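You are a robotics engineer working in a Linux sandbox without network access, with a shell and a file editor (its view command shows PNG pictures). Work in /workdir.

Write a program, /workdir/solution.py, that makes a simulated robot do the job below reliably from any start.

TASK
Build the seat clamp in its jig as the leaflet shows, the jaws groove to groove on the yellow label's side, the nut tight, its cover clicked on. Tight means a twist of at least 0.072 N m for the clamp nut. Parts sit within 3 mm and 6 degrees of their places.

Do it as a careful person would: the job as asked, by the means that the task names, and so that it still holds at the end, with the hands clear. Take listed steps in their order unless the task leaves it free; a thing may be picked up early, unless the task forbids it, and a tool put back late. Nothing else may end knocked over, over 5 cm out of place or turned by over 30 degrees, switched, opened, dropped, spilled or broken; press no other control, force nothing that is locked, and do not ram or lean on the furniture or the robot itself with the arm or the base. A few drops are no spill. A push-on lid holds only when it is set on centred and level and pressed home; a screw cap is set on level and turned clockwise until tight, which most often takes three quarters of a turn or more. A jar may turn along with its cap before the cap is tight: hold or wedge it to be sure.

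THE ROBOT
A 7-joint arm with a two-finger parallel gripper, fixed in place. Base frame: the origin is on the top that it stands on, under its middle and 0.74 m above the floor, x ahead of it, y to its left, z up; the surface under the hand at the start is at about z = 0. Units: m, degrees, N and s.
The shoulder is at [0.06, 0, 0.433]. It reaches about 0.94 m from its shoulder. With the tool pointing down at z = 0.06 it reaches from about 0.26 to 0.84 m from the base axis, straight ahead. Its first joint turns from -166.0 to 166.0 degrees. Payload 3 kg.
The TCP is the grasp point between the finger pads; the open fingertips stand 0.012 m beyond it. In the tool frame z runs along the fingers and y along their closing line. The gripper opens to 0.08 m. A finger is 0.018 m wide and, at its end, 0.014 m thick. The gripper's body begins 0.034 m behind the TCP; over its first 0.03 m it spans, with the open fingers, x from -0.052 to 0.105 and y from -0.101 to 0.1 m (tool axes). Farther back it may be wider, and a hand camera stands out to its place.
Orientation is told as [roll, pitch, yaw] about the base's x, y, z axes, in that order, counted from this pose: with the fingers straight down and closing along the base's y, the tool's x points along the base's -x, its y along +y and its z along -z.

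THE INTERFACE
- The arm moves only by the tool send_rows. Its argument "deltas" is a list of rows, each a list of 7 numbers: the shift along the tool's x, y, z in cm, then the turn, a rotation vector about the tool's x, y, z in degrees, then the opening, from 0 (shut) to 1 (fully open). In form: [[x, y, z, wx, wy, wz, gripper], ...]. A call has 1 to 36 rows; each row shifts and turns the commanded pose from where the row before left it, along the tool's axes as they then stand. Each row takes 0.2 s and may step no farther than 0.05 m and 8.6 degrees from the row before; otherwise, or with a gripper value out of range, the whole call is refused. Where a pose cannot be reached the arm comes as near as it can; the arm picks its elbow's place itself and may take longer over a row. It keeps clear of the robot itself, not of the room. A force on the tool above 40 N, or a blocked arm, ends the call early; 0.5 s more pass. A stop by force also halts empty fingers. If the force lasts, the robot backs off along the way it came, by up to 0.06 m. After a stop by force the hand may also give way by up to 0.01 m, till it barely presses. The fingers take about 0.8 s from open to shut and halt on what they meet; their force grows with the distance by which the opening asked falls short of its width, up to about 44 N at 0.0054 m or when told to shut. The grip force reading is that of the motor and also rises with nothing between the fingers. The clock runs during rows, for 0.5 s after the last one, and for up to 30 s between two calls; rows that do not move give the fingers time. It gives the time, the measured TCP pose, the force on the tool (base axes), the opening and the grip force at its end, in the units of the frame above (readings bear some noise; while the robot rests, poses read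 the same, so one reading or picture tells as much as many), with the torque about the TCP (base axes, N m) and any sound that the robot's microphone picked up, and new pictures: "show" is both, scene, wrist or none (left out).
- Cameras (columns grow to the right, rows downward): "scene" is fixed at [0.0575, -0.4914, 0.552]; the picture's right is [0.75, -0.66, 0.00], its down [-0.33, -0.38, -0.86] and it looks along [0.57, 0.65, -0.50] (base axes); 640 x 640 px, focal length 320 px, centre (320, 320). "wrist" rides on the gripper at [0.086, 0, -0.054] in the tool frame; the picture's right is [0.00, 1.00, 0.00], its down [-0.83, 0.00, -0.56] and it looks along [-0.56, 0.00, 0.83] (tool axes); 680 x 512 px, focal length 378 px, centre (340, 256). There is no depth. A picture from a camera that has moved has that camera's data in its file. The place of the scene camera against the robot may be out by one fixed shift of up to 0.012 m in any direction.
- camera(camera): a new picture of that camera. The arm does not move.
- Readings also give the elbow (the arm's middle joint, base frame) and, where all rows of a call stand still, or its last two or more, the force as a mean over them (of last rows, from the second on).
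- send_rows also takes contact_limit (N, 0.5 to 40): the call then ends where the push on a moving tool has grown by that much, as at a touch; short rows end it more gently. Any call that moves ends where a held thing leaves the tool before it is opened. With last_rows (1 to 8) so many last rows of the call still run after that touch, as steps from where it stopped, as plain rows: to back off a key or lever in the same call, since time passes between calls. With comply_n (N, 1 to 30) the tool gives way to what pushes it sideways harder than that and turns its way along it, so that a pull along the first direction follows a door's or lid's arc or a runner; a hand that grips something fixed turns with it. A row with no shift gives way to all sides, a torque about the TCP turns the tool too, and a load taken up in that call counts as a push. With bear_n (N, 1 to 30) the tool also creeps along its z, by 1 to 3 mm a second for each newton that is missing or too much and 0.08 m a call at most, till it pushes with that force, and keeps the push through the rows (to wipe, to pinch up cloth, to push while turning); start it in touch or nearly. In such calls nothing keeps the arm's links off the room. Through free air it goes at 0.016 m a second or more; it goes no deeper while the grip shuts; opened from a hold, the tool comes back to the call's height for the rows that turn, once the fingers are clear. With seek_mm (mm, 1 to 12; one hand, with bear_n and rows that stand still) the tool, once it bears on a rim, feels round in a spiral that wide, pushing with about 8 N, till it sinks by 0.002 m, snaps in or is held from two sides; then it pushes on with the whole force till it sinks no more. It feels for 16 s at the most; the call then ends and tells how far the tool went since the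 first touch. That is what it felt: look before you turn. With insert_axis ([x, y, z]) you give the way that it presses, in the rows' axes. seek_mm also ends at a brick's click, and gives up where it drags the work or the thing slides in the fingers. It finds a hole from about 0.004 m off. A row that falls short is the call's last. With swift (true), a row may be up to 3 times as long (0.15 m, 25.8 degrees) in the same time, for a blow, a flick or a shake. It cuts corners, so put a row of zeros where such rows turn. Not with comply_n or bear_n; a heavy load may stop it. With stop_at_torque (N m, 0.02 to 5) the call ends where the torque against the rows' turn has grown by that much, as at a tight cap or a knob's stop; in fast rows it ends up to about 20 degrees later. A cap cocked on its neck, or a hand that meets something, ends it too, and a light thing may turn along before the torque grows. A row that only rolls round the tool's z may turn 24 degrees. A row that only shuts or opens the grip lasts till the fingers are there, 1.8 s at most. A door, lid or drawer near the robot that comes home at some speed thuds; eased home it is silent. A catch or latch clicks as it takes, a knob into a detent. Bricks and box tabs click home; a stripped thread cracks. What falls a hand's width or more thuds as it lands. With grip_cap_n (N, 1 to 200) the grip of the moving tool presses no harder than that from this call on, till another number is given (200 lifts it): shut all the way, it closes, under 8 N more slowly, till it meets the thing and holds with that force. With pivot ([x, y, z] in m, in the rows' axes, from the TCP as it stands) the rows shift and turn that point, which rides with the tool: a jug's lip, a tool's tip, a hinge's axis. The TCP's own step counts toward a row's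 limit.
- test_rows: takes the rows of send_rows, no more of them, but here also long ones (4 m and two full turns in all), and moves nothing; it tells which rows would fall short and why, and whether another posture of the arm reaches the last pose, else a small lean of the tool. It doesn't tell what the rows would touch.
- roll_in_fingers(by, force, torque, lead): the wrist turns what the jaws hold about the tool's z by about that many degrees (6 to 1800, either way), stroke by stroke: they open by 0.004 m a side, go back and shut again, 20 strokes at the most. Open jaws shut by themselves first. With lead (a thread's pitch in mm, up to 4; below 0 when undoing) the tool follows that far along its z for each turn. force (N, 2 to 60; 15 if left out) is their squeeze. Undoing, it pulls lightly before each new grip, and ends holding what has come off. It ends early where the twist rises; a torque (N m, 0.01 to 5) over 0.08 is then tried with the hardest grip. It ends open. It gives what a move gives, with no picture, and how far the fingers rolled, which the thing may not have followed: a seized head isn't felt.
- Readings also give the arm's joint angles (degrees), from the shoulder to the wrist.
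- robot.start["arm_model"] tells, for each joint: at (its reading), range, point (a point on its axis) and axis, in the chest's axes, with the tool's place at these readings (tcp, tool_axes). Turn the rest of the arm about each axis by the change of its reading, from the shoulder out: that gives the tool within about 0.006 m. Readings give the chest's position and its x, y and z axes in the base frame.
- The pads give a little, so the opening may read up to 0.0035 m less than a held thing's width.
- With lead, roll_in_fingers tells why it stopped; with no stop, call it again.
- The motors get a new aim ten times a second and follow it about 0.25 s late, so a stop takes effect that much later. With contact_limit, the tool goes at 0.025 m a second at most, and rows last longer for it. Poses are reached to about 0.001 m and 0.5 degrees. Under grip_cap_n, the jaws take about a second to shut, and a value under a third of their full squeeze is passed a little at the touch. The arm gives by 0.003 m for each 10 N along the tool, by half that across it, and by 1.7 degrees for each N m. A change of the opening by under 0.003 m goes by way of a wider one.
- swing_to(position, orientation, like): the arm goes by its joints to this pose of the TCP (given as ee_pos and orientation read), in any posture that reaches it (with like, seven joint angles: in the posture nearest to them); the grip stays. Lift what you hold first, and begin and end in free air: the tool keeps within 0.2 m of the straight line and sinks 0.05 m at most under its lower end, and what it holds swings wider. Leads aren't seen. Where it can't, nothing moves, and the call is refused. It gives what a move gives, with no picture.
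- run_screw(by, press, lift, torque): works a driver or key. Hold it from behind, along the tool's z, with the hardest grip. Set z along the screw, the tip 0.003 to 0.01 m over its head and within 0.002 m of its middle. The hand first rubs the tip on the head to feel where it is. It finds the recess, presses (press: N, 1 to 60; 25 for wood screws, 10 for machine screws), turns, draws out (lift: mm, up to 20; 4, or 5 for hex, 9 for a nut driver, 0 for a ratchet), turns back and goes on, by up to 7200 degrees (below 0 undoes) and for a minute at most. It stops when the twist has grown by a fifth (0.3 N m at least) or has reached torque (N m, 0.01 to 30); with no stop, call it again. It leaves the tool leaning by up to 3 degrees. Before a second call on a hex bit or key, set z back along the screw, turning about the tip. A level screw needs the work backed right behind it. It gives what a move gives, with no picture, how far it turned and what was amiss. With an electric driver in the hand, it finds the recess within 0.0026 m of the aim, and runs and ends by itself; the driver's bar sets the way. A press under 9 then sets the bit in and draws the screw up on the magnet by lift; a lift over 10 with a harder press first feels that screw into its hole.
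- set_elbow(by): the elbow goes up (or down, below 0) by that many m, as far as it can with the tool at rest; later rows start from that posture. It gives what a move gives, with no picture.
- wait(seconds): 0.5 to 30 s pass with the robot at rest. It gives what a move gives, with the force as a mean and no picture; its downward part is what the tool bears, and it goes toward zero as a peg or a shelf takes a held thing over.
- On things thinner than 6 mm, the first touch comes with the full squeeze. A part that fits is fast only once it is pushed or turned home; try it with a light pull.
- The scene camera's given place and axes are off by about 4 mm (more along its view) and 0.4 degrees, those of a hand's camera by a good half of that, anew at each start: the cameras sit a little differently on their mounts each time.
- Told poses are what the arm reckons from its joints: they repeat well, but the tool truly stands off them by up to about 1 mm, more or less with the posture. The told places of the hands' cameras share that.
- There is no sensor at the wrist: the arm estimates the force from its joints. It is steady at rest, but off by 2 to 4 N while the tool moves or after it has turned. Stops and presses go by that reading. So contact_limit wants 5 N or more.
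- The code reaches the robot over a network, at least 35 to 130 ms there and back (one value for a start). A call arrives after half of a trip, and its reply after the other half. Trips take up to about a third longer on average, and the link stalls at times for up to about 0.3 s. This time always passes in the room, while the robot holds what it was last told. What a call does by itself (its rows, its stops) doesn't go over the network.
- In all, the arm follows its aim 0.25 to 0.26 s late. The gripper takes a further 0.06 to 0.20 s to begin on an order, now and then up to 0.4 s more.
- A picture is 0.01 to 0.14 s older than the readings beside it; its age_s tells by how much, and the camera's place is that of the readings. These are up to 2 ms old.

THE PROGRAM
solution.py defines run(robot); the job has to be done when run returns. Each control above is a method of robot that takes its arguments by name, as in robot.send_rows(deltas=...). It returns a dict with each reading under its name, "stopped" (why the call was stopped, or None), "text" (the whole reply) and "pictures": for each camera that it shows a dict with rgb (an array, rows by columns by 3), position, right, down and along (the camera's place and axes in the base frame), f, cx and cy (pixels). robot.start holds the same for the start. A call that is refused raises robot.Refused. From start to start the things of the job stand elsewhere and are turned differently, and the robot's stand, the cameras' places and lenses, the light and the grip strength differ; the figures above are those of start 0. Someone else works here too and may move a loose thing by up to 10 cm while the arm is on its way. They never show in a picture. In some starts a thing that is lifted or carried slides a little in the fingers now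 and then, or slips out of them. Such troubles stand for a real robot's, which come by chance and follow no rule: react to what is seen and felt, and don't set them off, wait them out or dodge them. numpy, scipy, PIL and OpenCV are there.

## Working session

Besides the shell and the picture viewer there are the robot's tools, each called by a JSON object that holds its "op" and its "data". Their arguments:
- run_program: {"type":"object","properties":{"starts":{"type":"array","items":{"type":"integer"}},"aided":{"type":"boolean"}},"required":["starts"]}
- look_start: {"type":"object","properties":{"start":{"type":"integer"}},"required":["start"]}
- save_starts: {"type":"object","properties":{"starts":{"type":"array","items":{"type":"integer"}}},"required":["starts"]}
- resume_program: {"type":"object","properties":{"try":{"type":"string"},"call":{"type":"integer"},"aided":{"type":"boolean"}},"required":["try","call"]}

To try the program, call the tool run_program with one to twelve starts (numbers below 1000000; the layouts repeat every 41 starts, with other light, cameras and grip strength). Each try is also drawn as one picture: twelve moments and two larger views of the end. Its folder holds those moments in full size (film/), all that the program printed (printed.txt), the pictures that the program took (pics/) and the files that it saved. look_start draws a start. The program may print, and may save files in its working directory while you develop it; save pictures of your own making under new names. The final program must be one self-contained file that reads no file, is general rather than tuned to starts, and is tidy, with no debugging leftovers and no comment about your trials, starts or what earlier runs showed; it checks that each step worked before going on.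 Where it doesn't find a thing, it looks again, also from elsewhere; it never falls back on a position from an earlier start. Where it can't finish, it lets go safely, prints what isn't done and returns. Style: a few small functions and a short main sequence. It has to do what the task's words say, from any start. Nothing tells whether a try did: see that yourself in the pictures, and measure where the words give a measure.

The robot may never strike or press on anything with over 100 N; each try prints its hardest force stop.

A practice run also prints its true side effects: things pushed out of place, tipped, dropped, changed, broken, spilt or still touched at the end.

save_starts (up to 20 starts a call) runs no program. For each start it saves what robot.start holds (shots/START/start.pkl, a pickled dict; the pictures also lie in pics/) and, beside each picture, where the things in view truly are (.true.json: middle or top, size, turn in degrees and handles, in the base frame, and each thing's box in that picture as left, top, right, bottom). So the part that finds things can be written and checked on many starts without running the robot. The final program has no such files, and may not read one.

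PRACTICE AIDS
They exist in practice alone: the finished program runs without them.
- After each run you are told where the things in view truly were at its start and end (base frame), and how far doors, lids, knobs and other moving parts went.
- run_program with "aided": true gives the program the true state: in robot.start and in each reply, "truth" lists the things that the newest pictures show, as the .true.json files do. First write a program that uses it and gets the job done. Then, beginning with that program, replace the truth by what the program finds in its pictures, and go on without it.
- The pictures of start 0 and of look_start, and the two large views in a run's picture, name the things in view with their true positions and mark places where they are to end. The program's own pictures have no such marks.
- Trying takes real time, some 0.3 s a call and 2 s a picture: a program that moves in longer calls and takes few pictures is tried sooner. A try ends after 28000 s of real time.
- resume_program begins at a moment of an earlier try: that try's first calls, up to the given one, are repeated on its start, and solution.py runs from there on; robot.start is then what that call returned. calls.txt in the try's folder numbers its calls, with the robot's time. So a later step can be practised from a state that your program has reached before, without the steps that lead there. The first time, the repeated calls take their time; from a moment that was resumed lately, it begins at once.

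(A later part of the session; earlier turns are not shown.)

View /workdir/dev/m1.png

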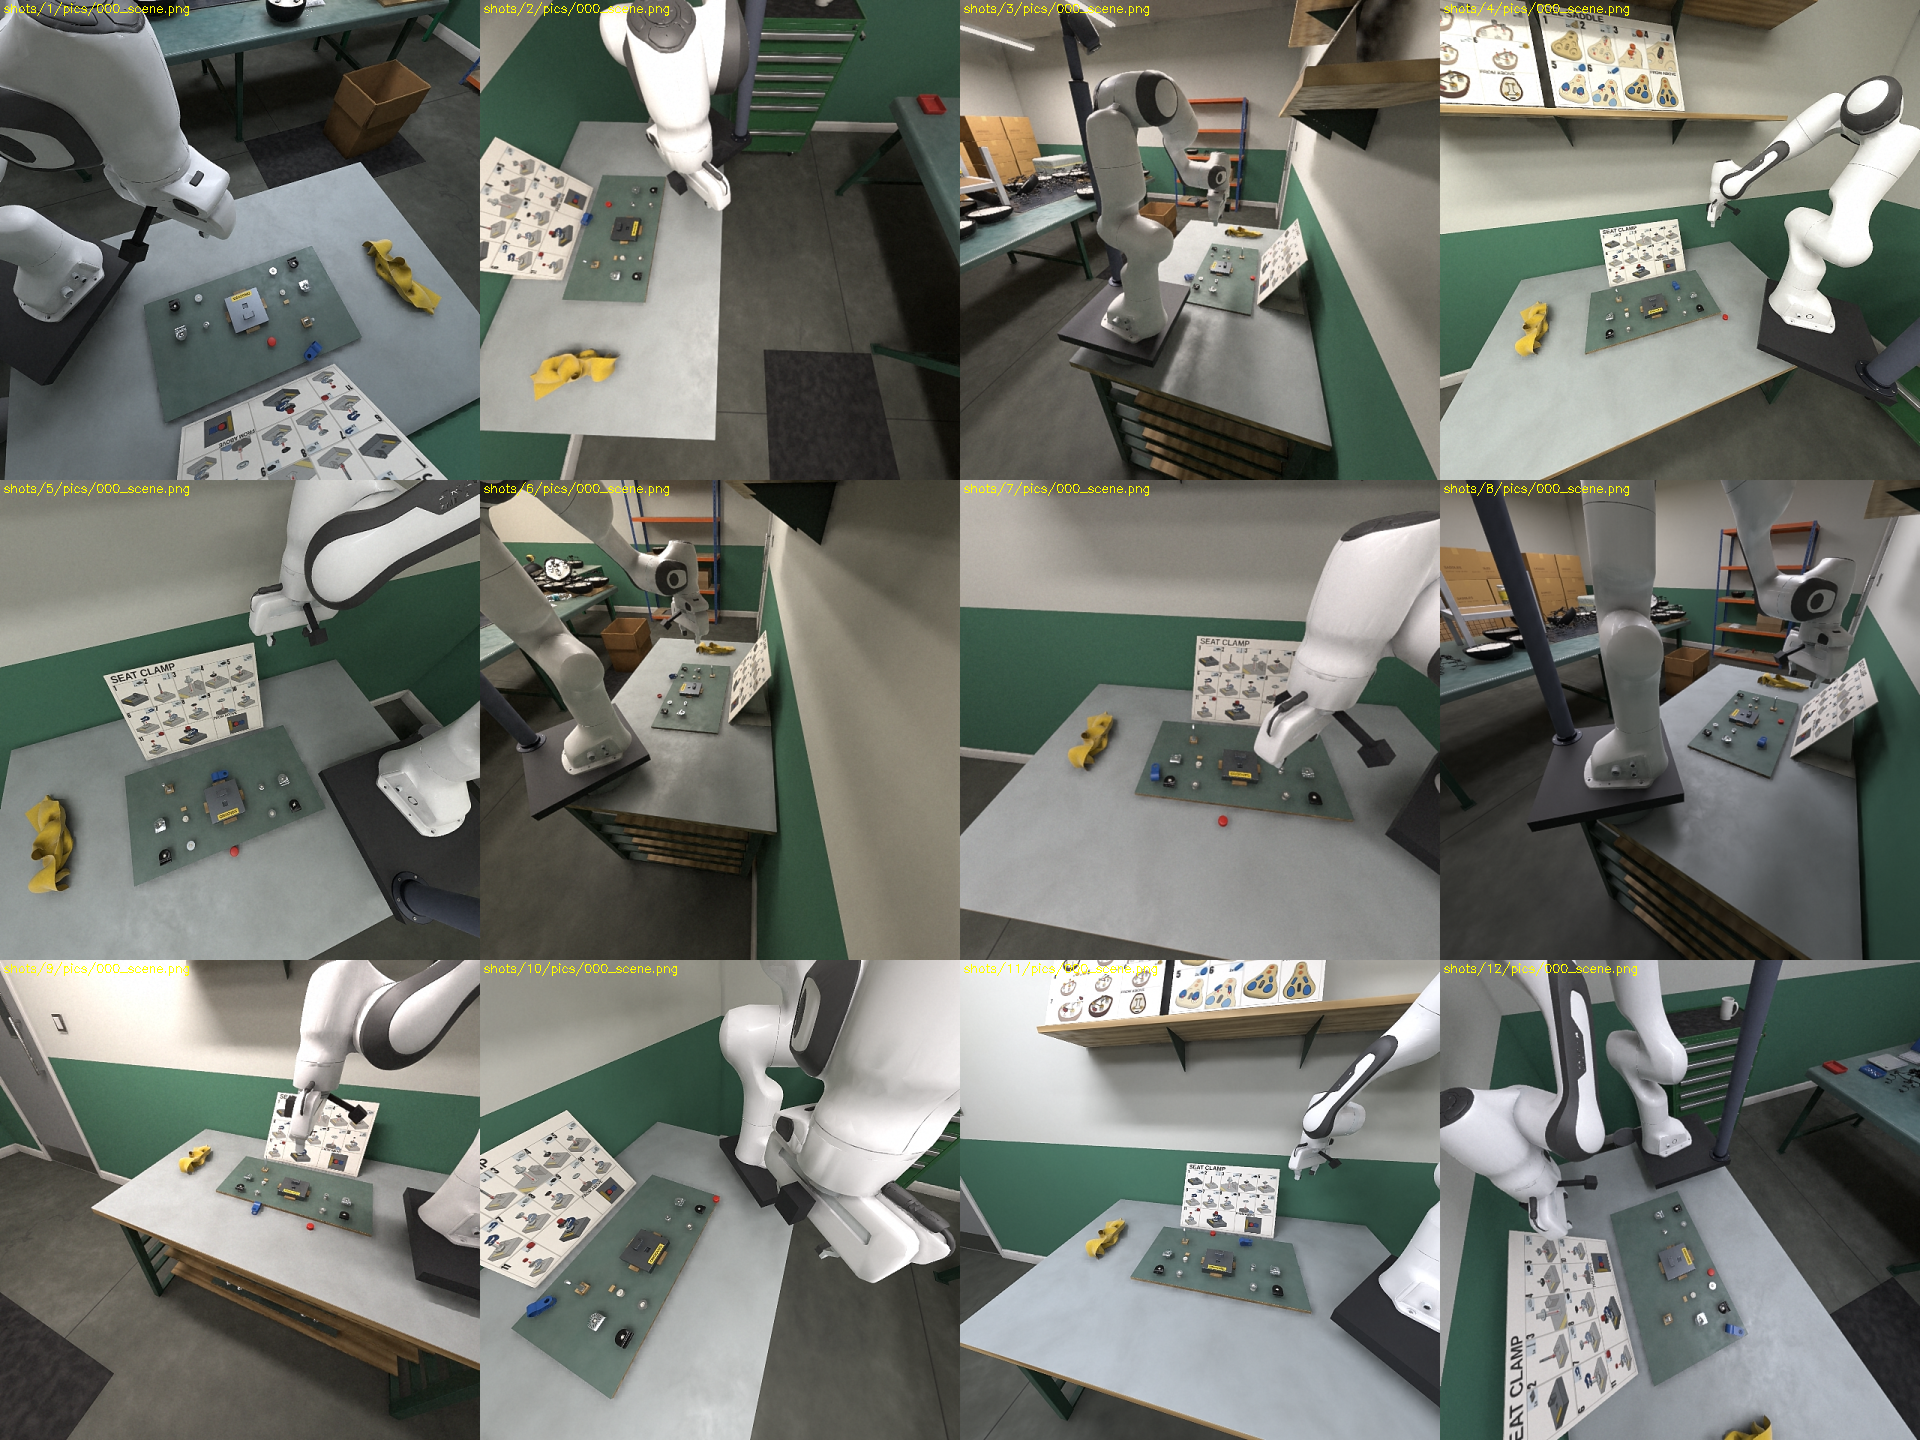

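View /workdir/dev/m2.png

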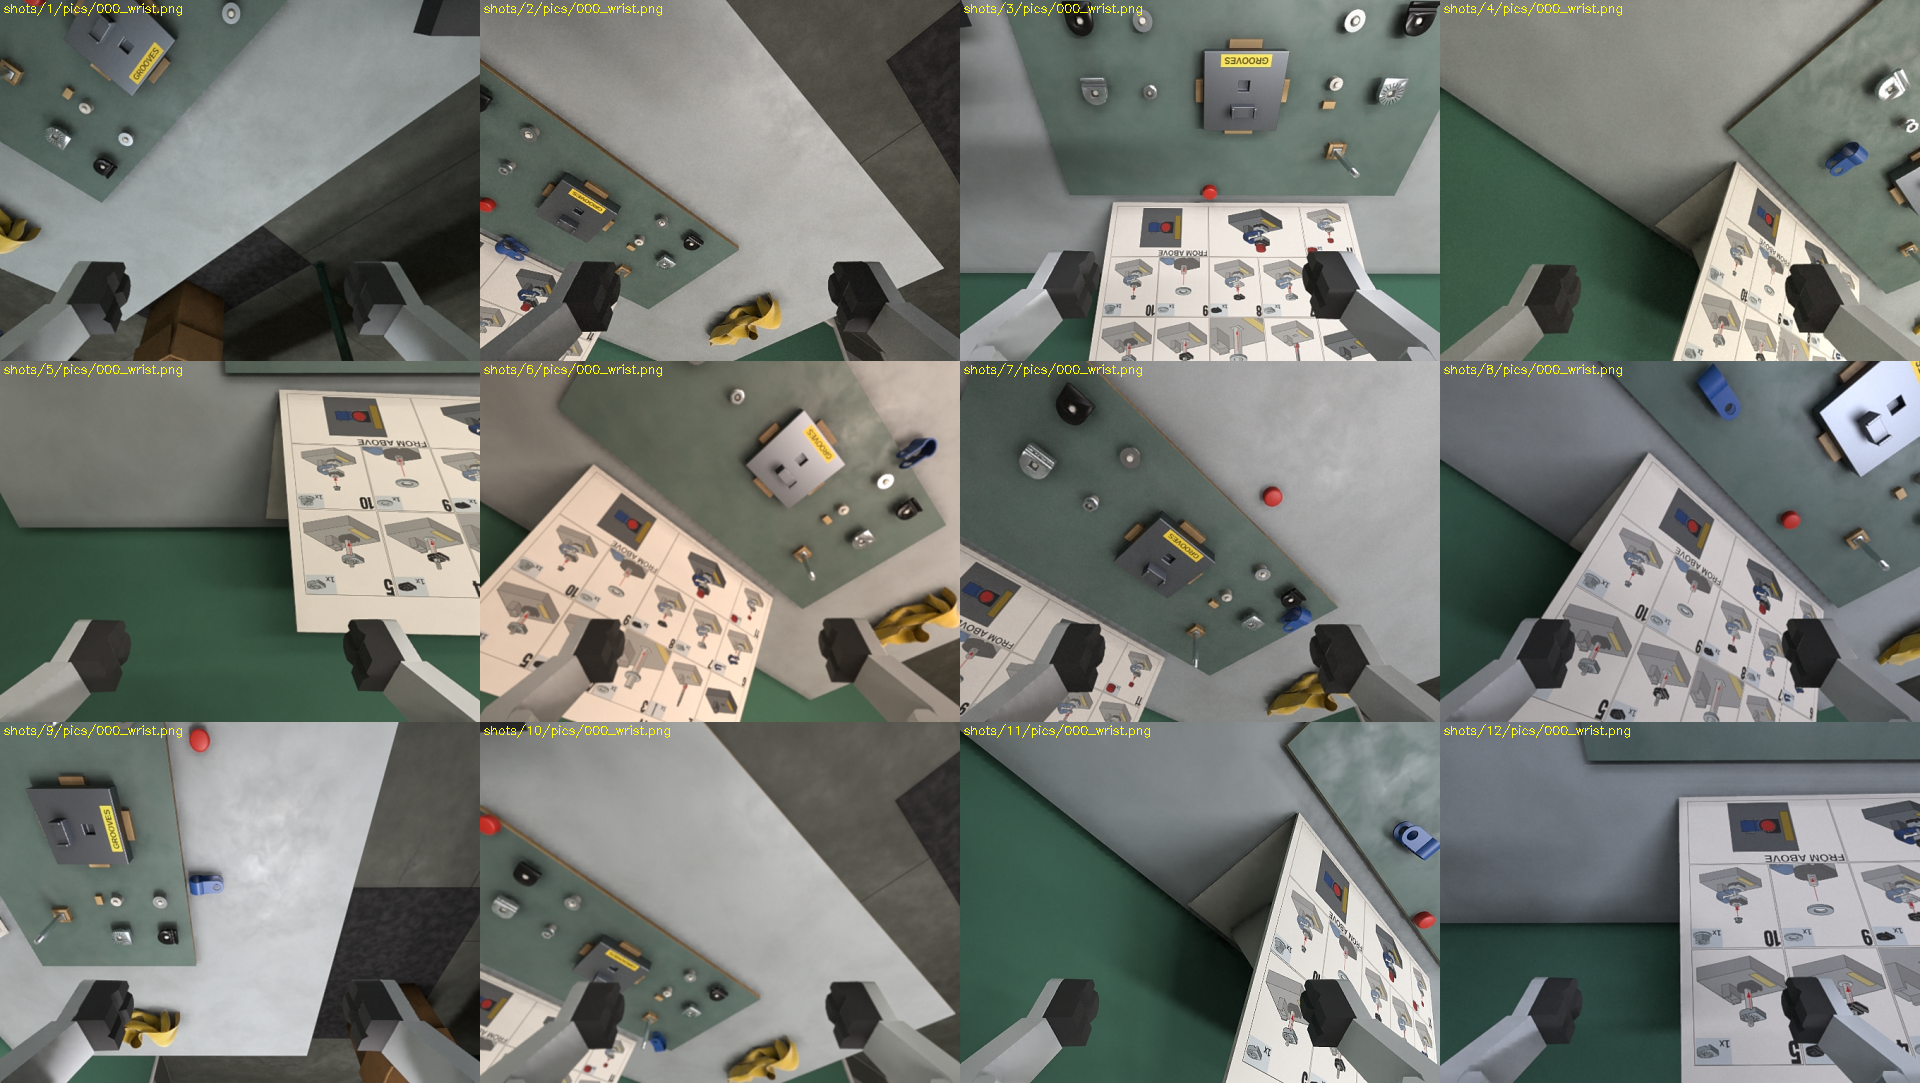

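```bash
cd /workdir; cat > dev/base.py <<'E'
import numpy as np, cv2, json
from scipy.spatial.transform import Rotation as Rot
R0=np.diag([-1.,1,-1])
def Rz(d): return Rot.from_euler('z',d,degrees=True).as_matrix()
def Ry(d): return Rot.from_euler('y',d,degrees=True).as_matrix()
def Rx(d): return Rot.from_euler('x',d,degrees=True).as_matrix()
CAMP=np.array([0.086,0,-0.054]); CAMA=np.array([-0.56,0,0.8285])
class Arm:
    def __init__(s,robot):
        s.r=robot; s.last=robot.start; s.g=min(1,robot.start['width']/0.08); s.truth={}; s.note(robot.start)
    def note(s,r):
        if 'ee_pos' in r: s.last=r
        return r
    @property
    def p(s): return np.array(s.last['ee_pos'])
    @property
    def R(s): return Rot.from_euler('xyz',s.last['orientation'],degrees=True).as_matrix()@R0
    def rows(s,p,R,step=0.04,turn=8,g=None,p0=None,Rs=None):
        p0=s.p if p0 is None else p0; Rs=s.R if Rs is None else Rs
        rv=Rot.from_matrix(Rs.T@R).as_rotvec()
        n=int(max(1,np.ceil(np.linalg.norm(p-p0)/step),np.ceil(np.degrees(np.linalg.norm(rv))/turn)))
        out=[]
        for i in range(n):
            Ri=Rs@Rot.from_rotvec(rv*i/n).as_matrix()
            out.append([*(Ri.T@(p-p0)/n*100),*np.degrees(rv/n),s.g])
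        return [[float(v) for v in r] for r in out]
    def move(s,p,R=None,step=0.04,turn=8,**k):
        R=s.R if R is None else R
        rows=s.rows(np.array(p,float),R,step,turn)
        for i in range(0,len(rows),36):
            r=s.note(s.r.send_rows(deltas=rows[i:i+36],**k))
            if r['stopped']: print('STOP',r['stopped']); break
        return r
    def grip(s,w,**k):
        s.g=w/0.08
        return s.note(s.r.send_rows(deltas=[[0,0,0,0,0,0,s.g]],**k))
    def look(s,target,R,dist,off=(0,0,0)):
        p=np.array(target)-R@(CAMP+dist*CAMA+np.array(off))
        s.move(p,R)
        return s.r.camera(camera='wrist')
E
cat > dev/t1.py <<'E'
def run(robot):
    a=Arm(robot)
    c=np.array([0.523,0.499,0.133])
    R=Ry(-25)@R0
    r=a.look(c+[0,0,0.03],R,0.33)
    print(r.keys(), r['text'])
    for y in (0.12,0,-0.12):
        for z in (0.10,0.03):
            a.look(c+[z*0.55-0.02,y,z],R,0.17)
    R=Ry(-10)@R0
    for y in (-0.12,0,0.12):
        z=-0.07
        a.look(c+[z*0.55-0.02,y,z],R,0.17)
    print(a.last['text'])
E
cat dev/base.py dev/t1.py > solution.py
```

```text
(no output)
```

{"op": "run_program", "data": {"starts": [3], "aided": true}}

```text
start 3: the program ran to its end; ended at 14 s after 20 calls; force stops 0; side effects: none; picture: runs/003_start3/film.png
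truly, at the start (base frame, m): square bolt middle [0.315, 0.65, 0.049], turned -90.0 degrees; washer middle [0.145, 0.62, 0.025], turned -90.0 degrees; black jaw middle [0.143, 0.69, 0.028], turned -90.0 degrees; silver jaw middle [0.223, 0.69, 0.028], turned 90.0 degrees; post band middle [0.082, 0.39, 0.012], turned 127.0 degrees; silver jaw middle [0.223, 0.31, 0.028], turned -90.0 degrees; black jaw middle [0.143, 0.31, 0.028], turned 90.0 degrees; washer middle [0.145, 0.38, 0.025], turned -90.0 degrees; clamp nut middle [0.225, 0.38, 0.028], turned -90.0 degrees; nut cover middle [0.393, 0.461, 0.019], turned 137.0 degrees; clamp jig middle [0.225, 0.5, 0.033], turned -90.0 degrees; clamp work board middle [0.255, 0.5, 0.015], turned -90.0 degrees; clamp leaflet middle [0.523, 0.499, 0.133], turned -90.0 degrees
truly, at the end (base frame, m): square bolt middle [0.315, 0.65, 0.049], turned -90.0 degrees; silver jaw middle [0.223, 0.69, 0.028], turned 90.0 degrees; post band middle [0.082, 0.39, 0.012], turned 127.0 degrees; silver jaw middle [0.223, 0.31, 0.028], turned -90.0 degrees; black jaw middle [0.143, 0.31, 0.028], turned 90.0 degrees; nut cover middle [0.393, 0.461, 0.019], turned 137.0 degrees; clamp leaflet middle [0.523, 0.499, 0.133], turned -90.0 degrees; clamp work board middle [0.255, 0.5, 0.015], turned -90.0 degrees; clamp jig middle [0.225, 0.5, 0.033], turned -90.0 degrees; yellow cloth middle [0.276, 0.982, 0.018], its own corners [[0.16, 0.944, 0.001], [0.251, 0.977, 0.001], [0.394, 1.076, 0.001], [0.287, 0.936, 0.055]], 21% lying open
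dict_keys(['stopped', 'text', 'taken', 'truth', 'pictures']) taken
t: 13.8
ee_pos: [0.4399, 0.6188, 0.1484]
orientation: [-0.2, -9.9, 0.0]
force: [-0.7, -0.4, 0.6]
wrist_torque: [0.03, -0.19, -0.03]
width: 0.08
grip_force: 0.0
joint angles: [54.1, 51.3, 6.8, 85.0, -21.4, 40.8, 74.1]
elbow: [0.2269, 0.247, 0.567]
joints allow a turn about the tool's z of: [80.0, -300.0]
chest position: [0.0002, 0.0001, 0.4331]
chest axes: [[1.0, 0.0, 0.0], [0.0, 1.0, 0.0], [0.0, 0.0, 1.0]]
```

```bash
cd /workdir; ls runs/003_start3 runs/003_start3/pics; cat runs/003_start3/calls.txt | head; python3 -c "
import cv2,glob,numpy as np
fs=sorted(glob.glob('runs/003_start3/pics/*wrist.png'))[1:]
ims=[cv2.imread(f)[::-1,::-1] for f in fs]
print(len(ims))
cv2.imwrite('dev/m1.png',cv2.resize(ims[0],None,fx=2,fy=2,interpolation=cv2.INTER_CUBIC))
cv2.imwrite('dev/m2.png',np.vstack([np.hstack([ims[1],ims[3],ims[5]]),np.hstack([ims[2],ims[4],ims[6]]),np.hstack([ims[9],ims[8],ims[7]])]))
"
```

```text
runs/003_start3:
calls.txt
film
film.png
pics
printed.txt
solution.py

runs/003_start3/pics:
000_scene.json
000_scene.png
000_wrist.json
000_wrist.png
002_wrist.json
002_wrist.png
004_wrist.json
004_wrist.png
006_wrist.json
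006_wrist.png
009_wrist.json
009_wrist.png
011_wrist.json
011_wrist.png
013_wrist.json
013_wrist.png
015_wrist.json
015_wrist.png
017_wrist.json
017_wrist.png
020_wrist.json
020_wrist.png
022_wrist.json
022_wrist.png
1 1.5 s send_rows
2 1.6 s camera
3 3.4 s send_rows
4 3.4 s camera
5 4.4 s send_rows
6 4.5 s camera
7 6.1 s send_rows
8 6.1 s camera
9 7.1 s send_rows
10 7.2 s camera
10
```

View /workdir/dev/m1.png

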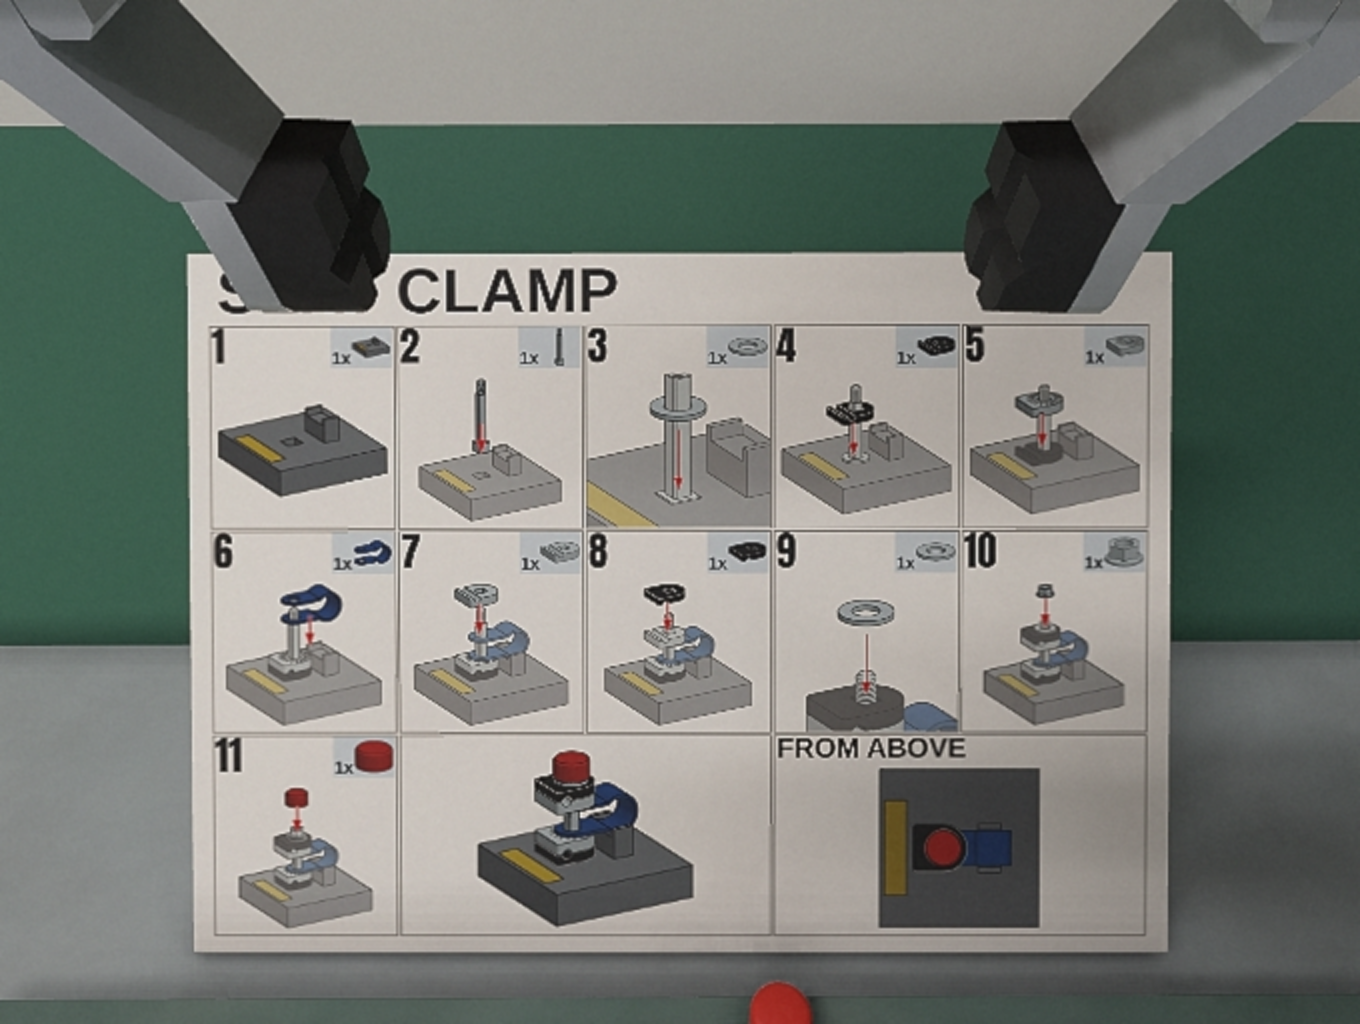

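View /workdir/dev/m2.png

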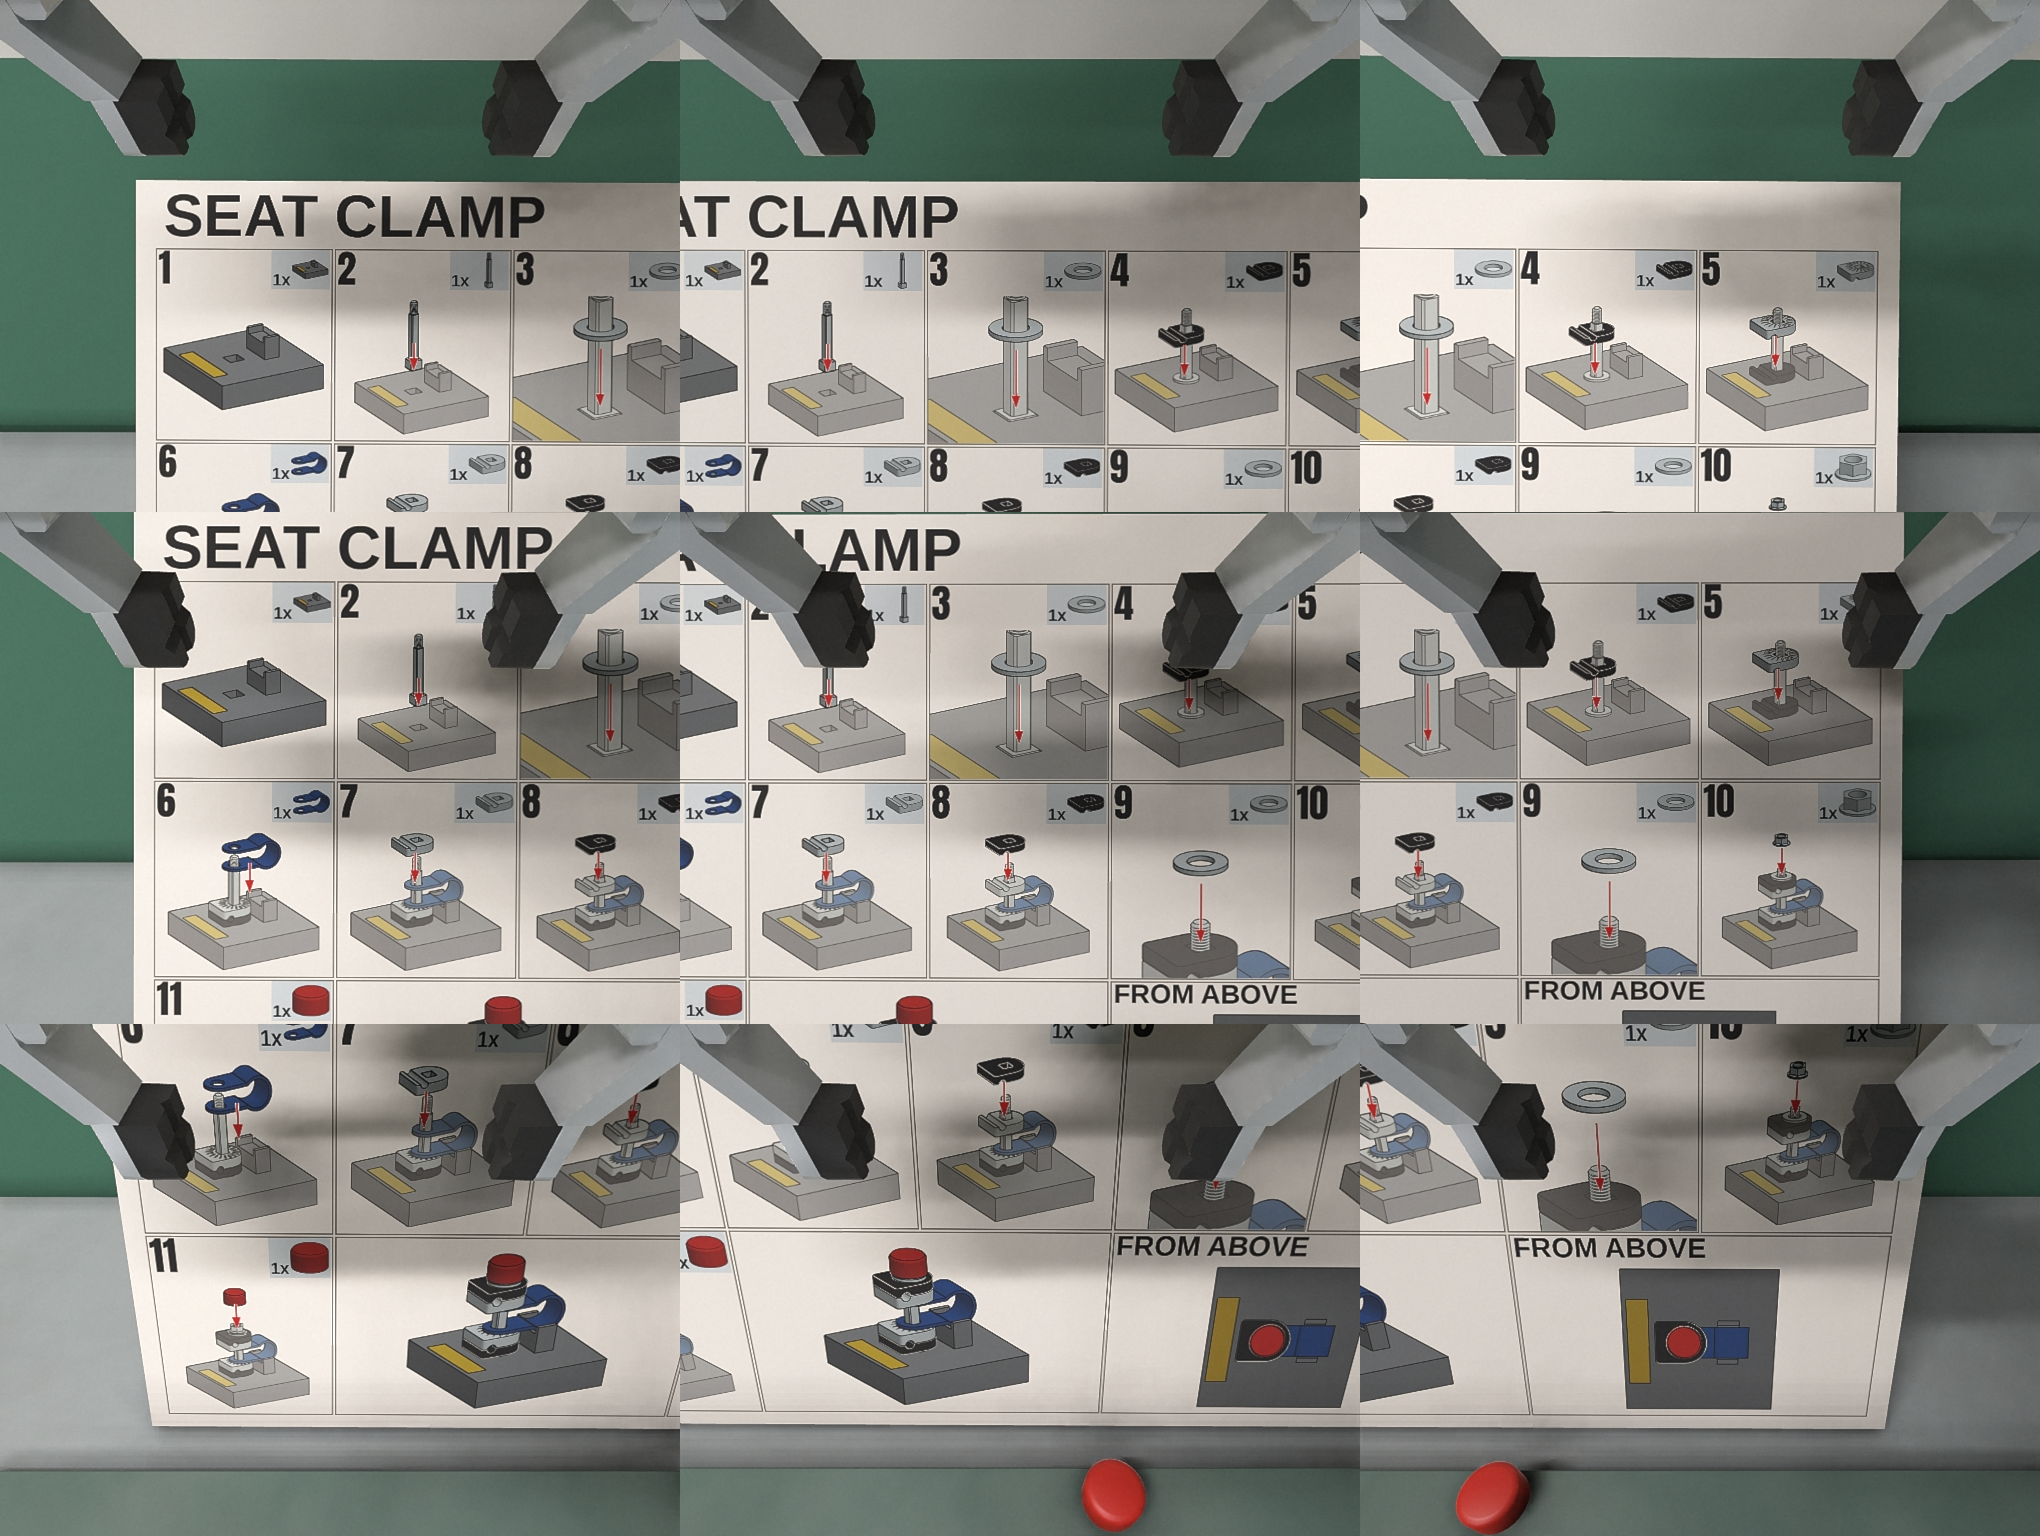

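```bash
cd /workdir; cat > dev/t2.py <<'E'
def run(robot):
    a=Arm(robot)
    P={'bolt':[0.315,0.65,0.06],'w1':[0.145,0.62,0.025],'b1':[0.143,0.69,0.028],'s1':[0.223,0.69,0.028],'x':[0.235,0.62,0.025],'jig':[0.225,0.5,0.04],
       'nut':[0.225,0.38,0.028],'w2':[0.145,0.38,0.025],'band':[0.082,0.39,0.02],'s2':[0.223,0.31,0.028],'b2':[0.143,0.31,0.028]}
    for k,c in P.items():
        R=Rz(0)@R0
        a.move([a.p[0],a.p[1],0.15],R)
        a.move([c[0],c[1],0.15],R)
        a.move([c[0],c[1],c[2]+0.028],R)
        r=robot.camera(camera='wrist')
        cv2.imwrite(f'c_{k}_a.png',r['pictures']['wrist']['rgb'][::-1,::-1,::-1])
        if k=='jig': print(json.dumps(r['truth']))
        a.move([c[0],c[1],0.15],R)
        R=Ry(34)@R0
        r=a.look(c,R,0.125 if k!='bolt' else 0.14)
        cv2.imwrite(f'c_{k}_b.png',r['pictures']['wrist']['rgb'][::-1,::-1,::-1])
        print(k,a.last['joint angles'],a.last['ee_pos'],a.last['orientation'])
        a.move([a.p[0],a.p[1],0.15],R)
E
cat dev/base.py dev/t2.py > solution.py
```

```text
(no output)
```

{"op": "run_program", "data": {"starts": [3], "aided": true}}

```text
start 3: the program ran to its end; ended at 91 s after 88 calls; force stops 0; side effects: none; picture: runs/004_start3/film.png
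truly, at the start (base frame, m): square bolt middle [0.315, 0.65, 0.049], turned -90.0 degrees; washer middle [0.145, 0.62, 0.025], turned -90.0 degrees; black jaw middle [0.143, 0.69, 0.028], turned -90.0 degrees; silver jaw middle [0.223, 0.69, 0.028], turned 90.0 degrees; post band middle [0.082, 0.39, 0.012], turned 127.0 degrees; silver jaw middle [0.223, 0.31, 0.028], turned -90.0 degrees; black jaw middle [0.143, 0.31, 0.028], turned 90.0 degrees; washer middle [0.145, 0.38, 0.025], turned -90.0 degrees; clamp nut middle [0.225, 0.38, 0.028], turned -90.0 degrees; nut cover middle [0.393, 0.461, 0.019], turned 137.0 degrees; clamp jig middle [0.225, 0.5, 0.033], turned -90.0 degrees; clamp work board middle [0.255, 0.5, 0.015], turned -90.0 degrees; clamp leaflet middle [0.523, 0.499, 0.133], turned -90.0 degrees
truly, at the end (base frame, m): square bolt middle [0.321, 0.65, 0.049], turned -90.0 degrees; post band middle [0.082, 0.39, 0.012], turned 127.0 degrees; silver jaw middle [0.223, 0.31, 0.028], turned -90.0 degrees; black jaw middle [0.143, 0.31, 0.028], turned 90.0 degrees; washer middle [0.145, 0.38, 0.025], turned -90.0 degrees; clamp nut middle [0.225, 0.38, 0.028], turned -90.0 degrees; nut cover middle [0.393, 0.461, 0.019], turned 137.0 degrees; clamp jig middle [0.225, 0.5, 0.033], turned -90.0 degrees; clamp work board middle [0.255, 0.5, 0.015], turned -90.0 degrees; clamp leaflet middle [0.523, 0.499, 0.133], turned -90.0 degrees
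bolt [49.6, 71.4, 16.3, 54.7, 13.0, 74.3, 51.6] [0.356, 0.6501, 0.107] [0.0, 33.8, 0.3]
w1 [52.7, 59.6, 22.2, 90.8, 16.1, 47.2, 53.9] [0.1856, 0.6213, 0.0574] [0.0, 33.9, 0.3]
b1 [57.4, 69.8, 22.6, 69.6, 12.3, 56.1, 60.1] [0.1846, 0.6904, 0.0603] [0.2, 34.0, -0.1]
s1 [55.0, 77.0, 21.1, 53.9, 10.2, 67.0, 57.7] [0.2639, 0.69, 0.0596] [-0.2, 34.1, -0.1]
x [46.7, 64.9, 22.3, 79.5, 10.9, 55.9, 52.2] [0.2751, 0.6211, 0.0571] [0.2, 34.2, 0.1]
[{"name": "square bolt", "centre": [0.321, 0.65, 0.049], "size": [0.013, 0.013, 0.074], "yaw": -90.0, "tilt": 11, "foot_top_z": [0.012, 0.087]}, {"name": "silver jaw", "centre": [0.223, 0.69, 0.028], "size": [0.03, 0.033, 0.008], "yaw": 90.0, "tilt": 180, "foot_top_z": [0.024, 0.032]}, {"name": "post band", "centre": [0.082, 0.39, 0.012], "size": [0.022, 0.053, 0.027], "yaw": 127.0, "tilt": 5, "foot_top_z": [-0.003, 0.028]}, {"name": "silver jaw", "centre": [0.223, 0.31, 0.028], "size": [0.03, 0.033, 0.008], "yaw": -90.0, "tilt": 0, "foot_top_z": [0.024, 0.032]}, {"name": "black jaw", "centre": [0.143, 0.31, 0.028], "size": [0.03, 0.033, 0.007], "yaw": 90.0, "tilt": 180, "foot_top_z": [0.024, 0.031]}, {"name": "clamp nut", "centre": [0.225, 0.38, 0.028], "size": [0.017, 0.017, 0.008], "yaw": -90.0, "tilt": 0, "foot_top_z": [0.024, 0.032]}, {"name": "nut cover", "centre": [0.393, 0.461, 0.019], "size": [0.024, 0.024, 0.013], "yaw": 137.0, "tilt": 0, "foot_top_z": [0.012, 0.025]}, {"name": "clamp jig", "centre": [0.225, 0.5, 0.033], "size": [0.1, 0.1, 0.042], "yaw": -90.0, "tilt": 0, "foot_top_z": [0.012, 0.054]}, {"name": "clamp work board", "centre": [0.255, 0.5, 0.015], "size": [0.56, 0.3, 0.029], "yaw": -90.0, "tilt": 0, "foot_top_z": [0.0, 0.029]}, {"name": "clamp leaflet", "centre": [0.523, 0.499, 0.133], "size": [0.42, 0.193, 0.265],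 "yaw": -90.0, "tilt": 0, "foot_top_z": [0.0, 0.265]}]
jig [33.4, 49.9, 27.0, 110.8, 10.8, 43.5, 46.1] [0.2661, 0.5002, 0.073] [0.4, 34.2, 0.2]
nut [18.2, 44.7, 31.2, 129.8, 4.3, 34.9, 41.8] [0.2658, 0.3813, 0.0605] [0.1, 34.1, 0.4]
w2 [17.5, 46.1, 36.9, 138.6, -0.1, 25.0, 50.5] [0.186, 0.38, 0.0577] [-0.1, 34.1, -0.1]
band [26.0, 46.5, 37.0, 141.7, 7.9, 17.7, 49.8] [0.1234, 0.3898, 0.052] [0.3, 33.9, 0.3]
s2 [7.9, 42.0, 32.9, 139.6, -1.8, 31.1, 40.5] [0.2646, 0.31, 0.0594] [0.0, 33.9, 0.2]
b2 [4.3, 45.3, 39.0, 148.6, -13.9, 21.5, 54.7] [0.1835, 0.3104, 0.0603] [0.3, 34.1, 0.2]
```

```bash
cd /workdir; python3 -c "
import cv2,glob,numpy as np
d='runs/004_start3/'
ks=['bolt','w1','b1','s1','x','nut','w2','band','s2','b2']
A=[];B=[]
for k in ks:
    a=cv2.imread(d+f'c_{k}_a.png');b=cv2.imread(d+f'c_{k}_b.png')
    A.append(cv2.resize(a[80:280,240:440],None,fx=2,fy=2,interpolation=cv2.INTER_CUBIC))
    B.append(cv2.resize(b[156:356,240:440],None,fx=2,fy=2,interpolation=cv2.INTER_CUBIC))
cv2.imwrite('dev/m1.png',np.vstack([np.hstack(A[:5]),np.hstack(B[:5]),np.hstack(A[5:]),np.hstack(B[5:])]))
cv2.imwrite('dev/m2.png',np.hstack([cv2.imread(d+f'c_{k}.png') for k in ('jig_a','jig_b','bolt_a')]))
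"
```

```text
(no output)
```

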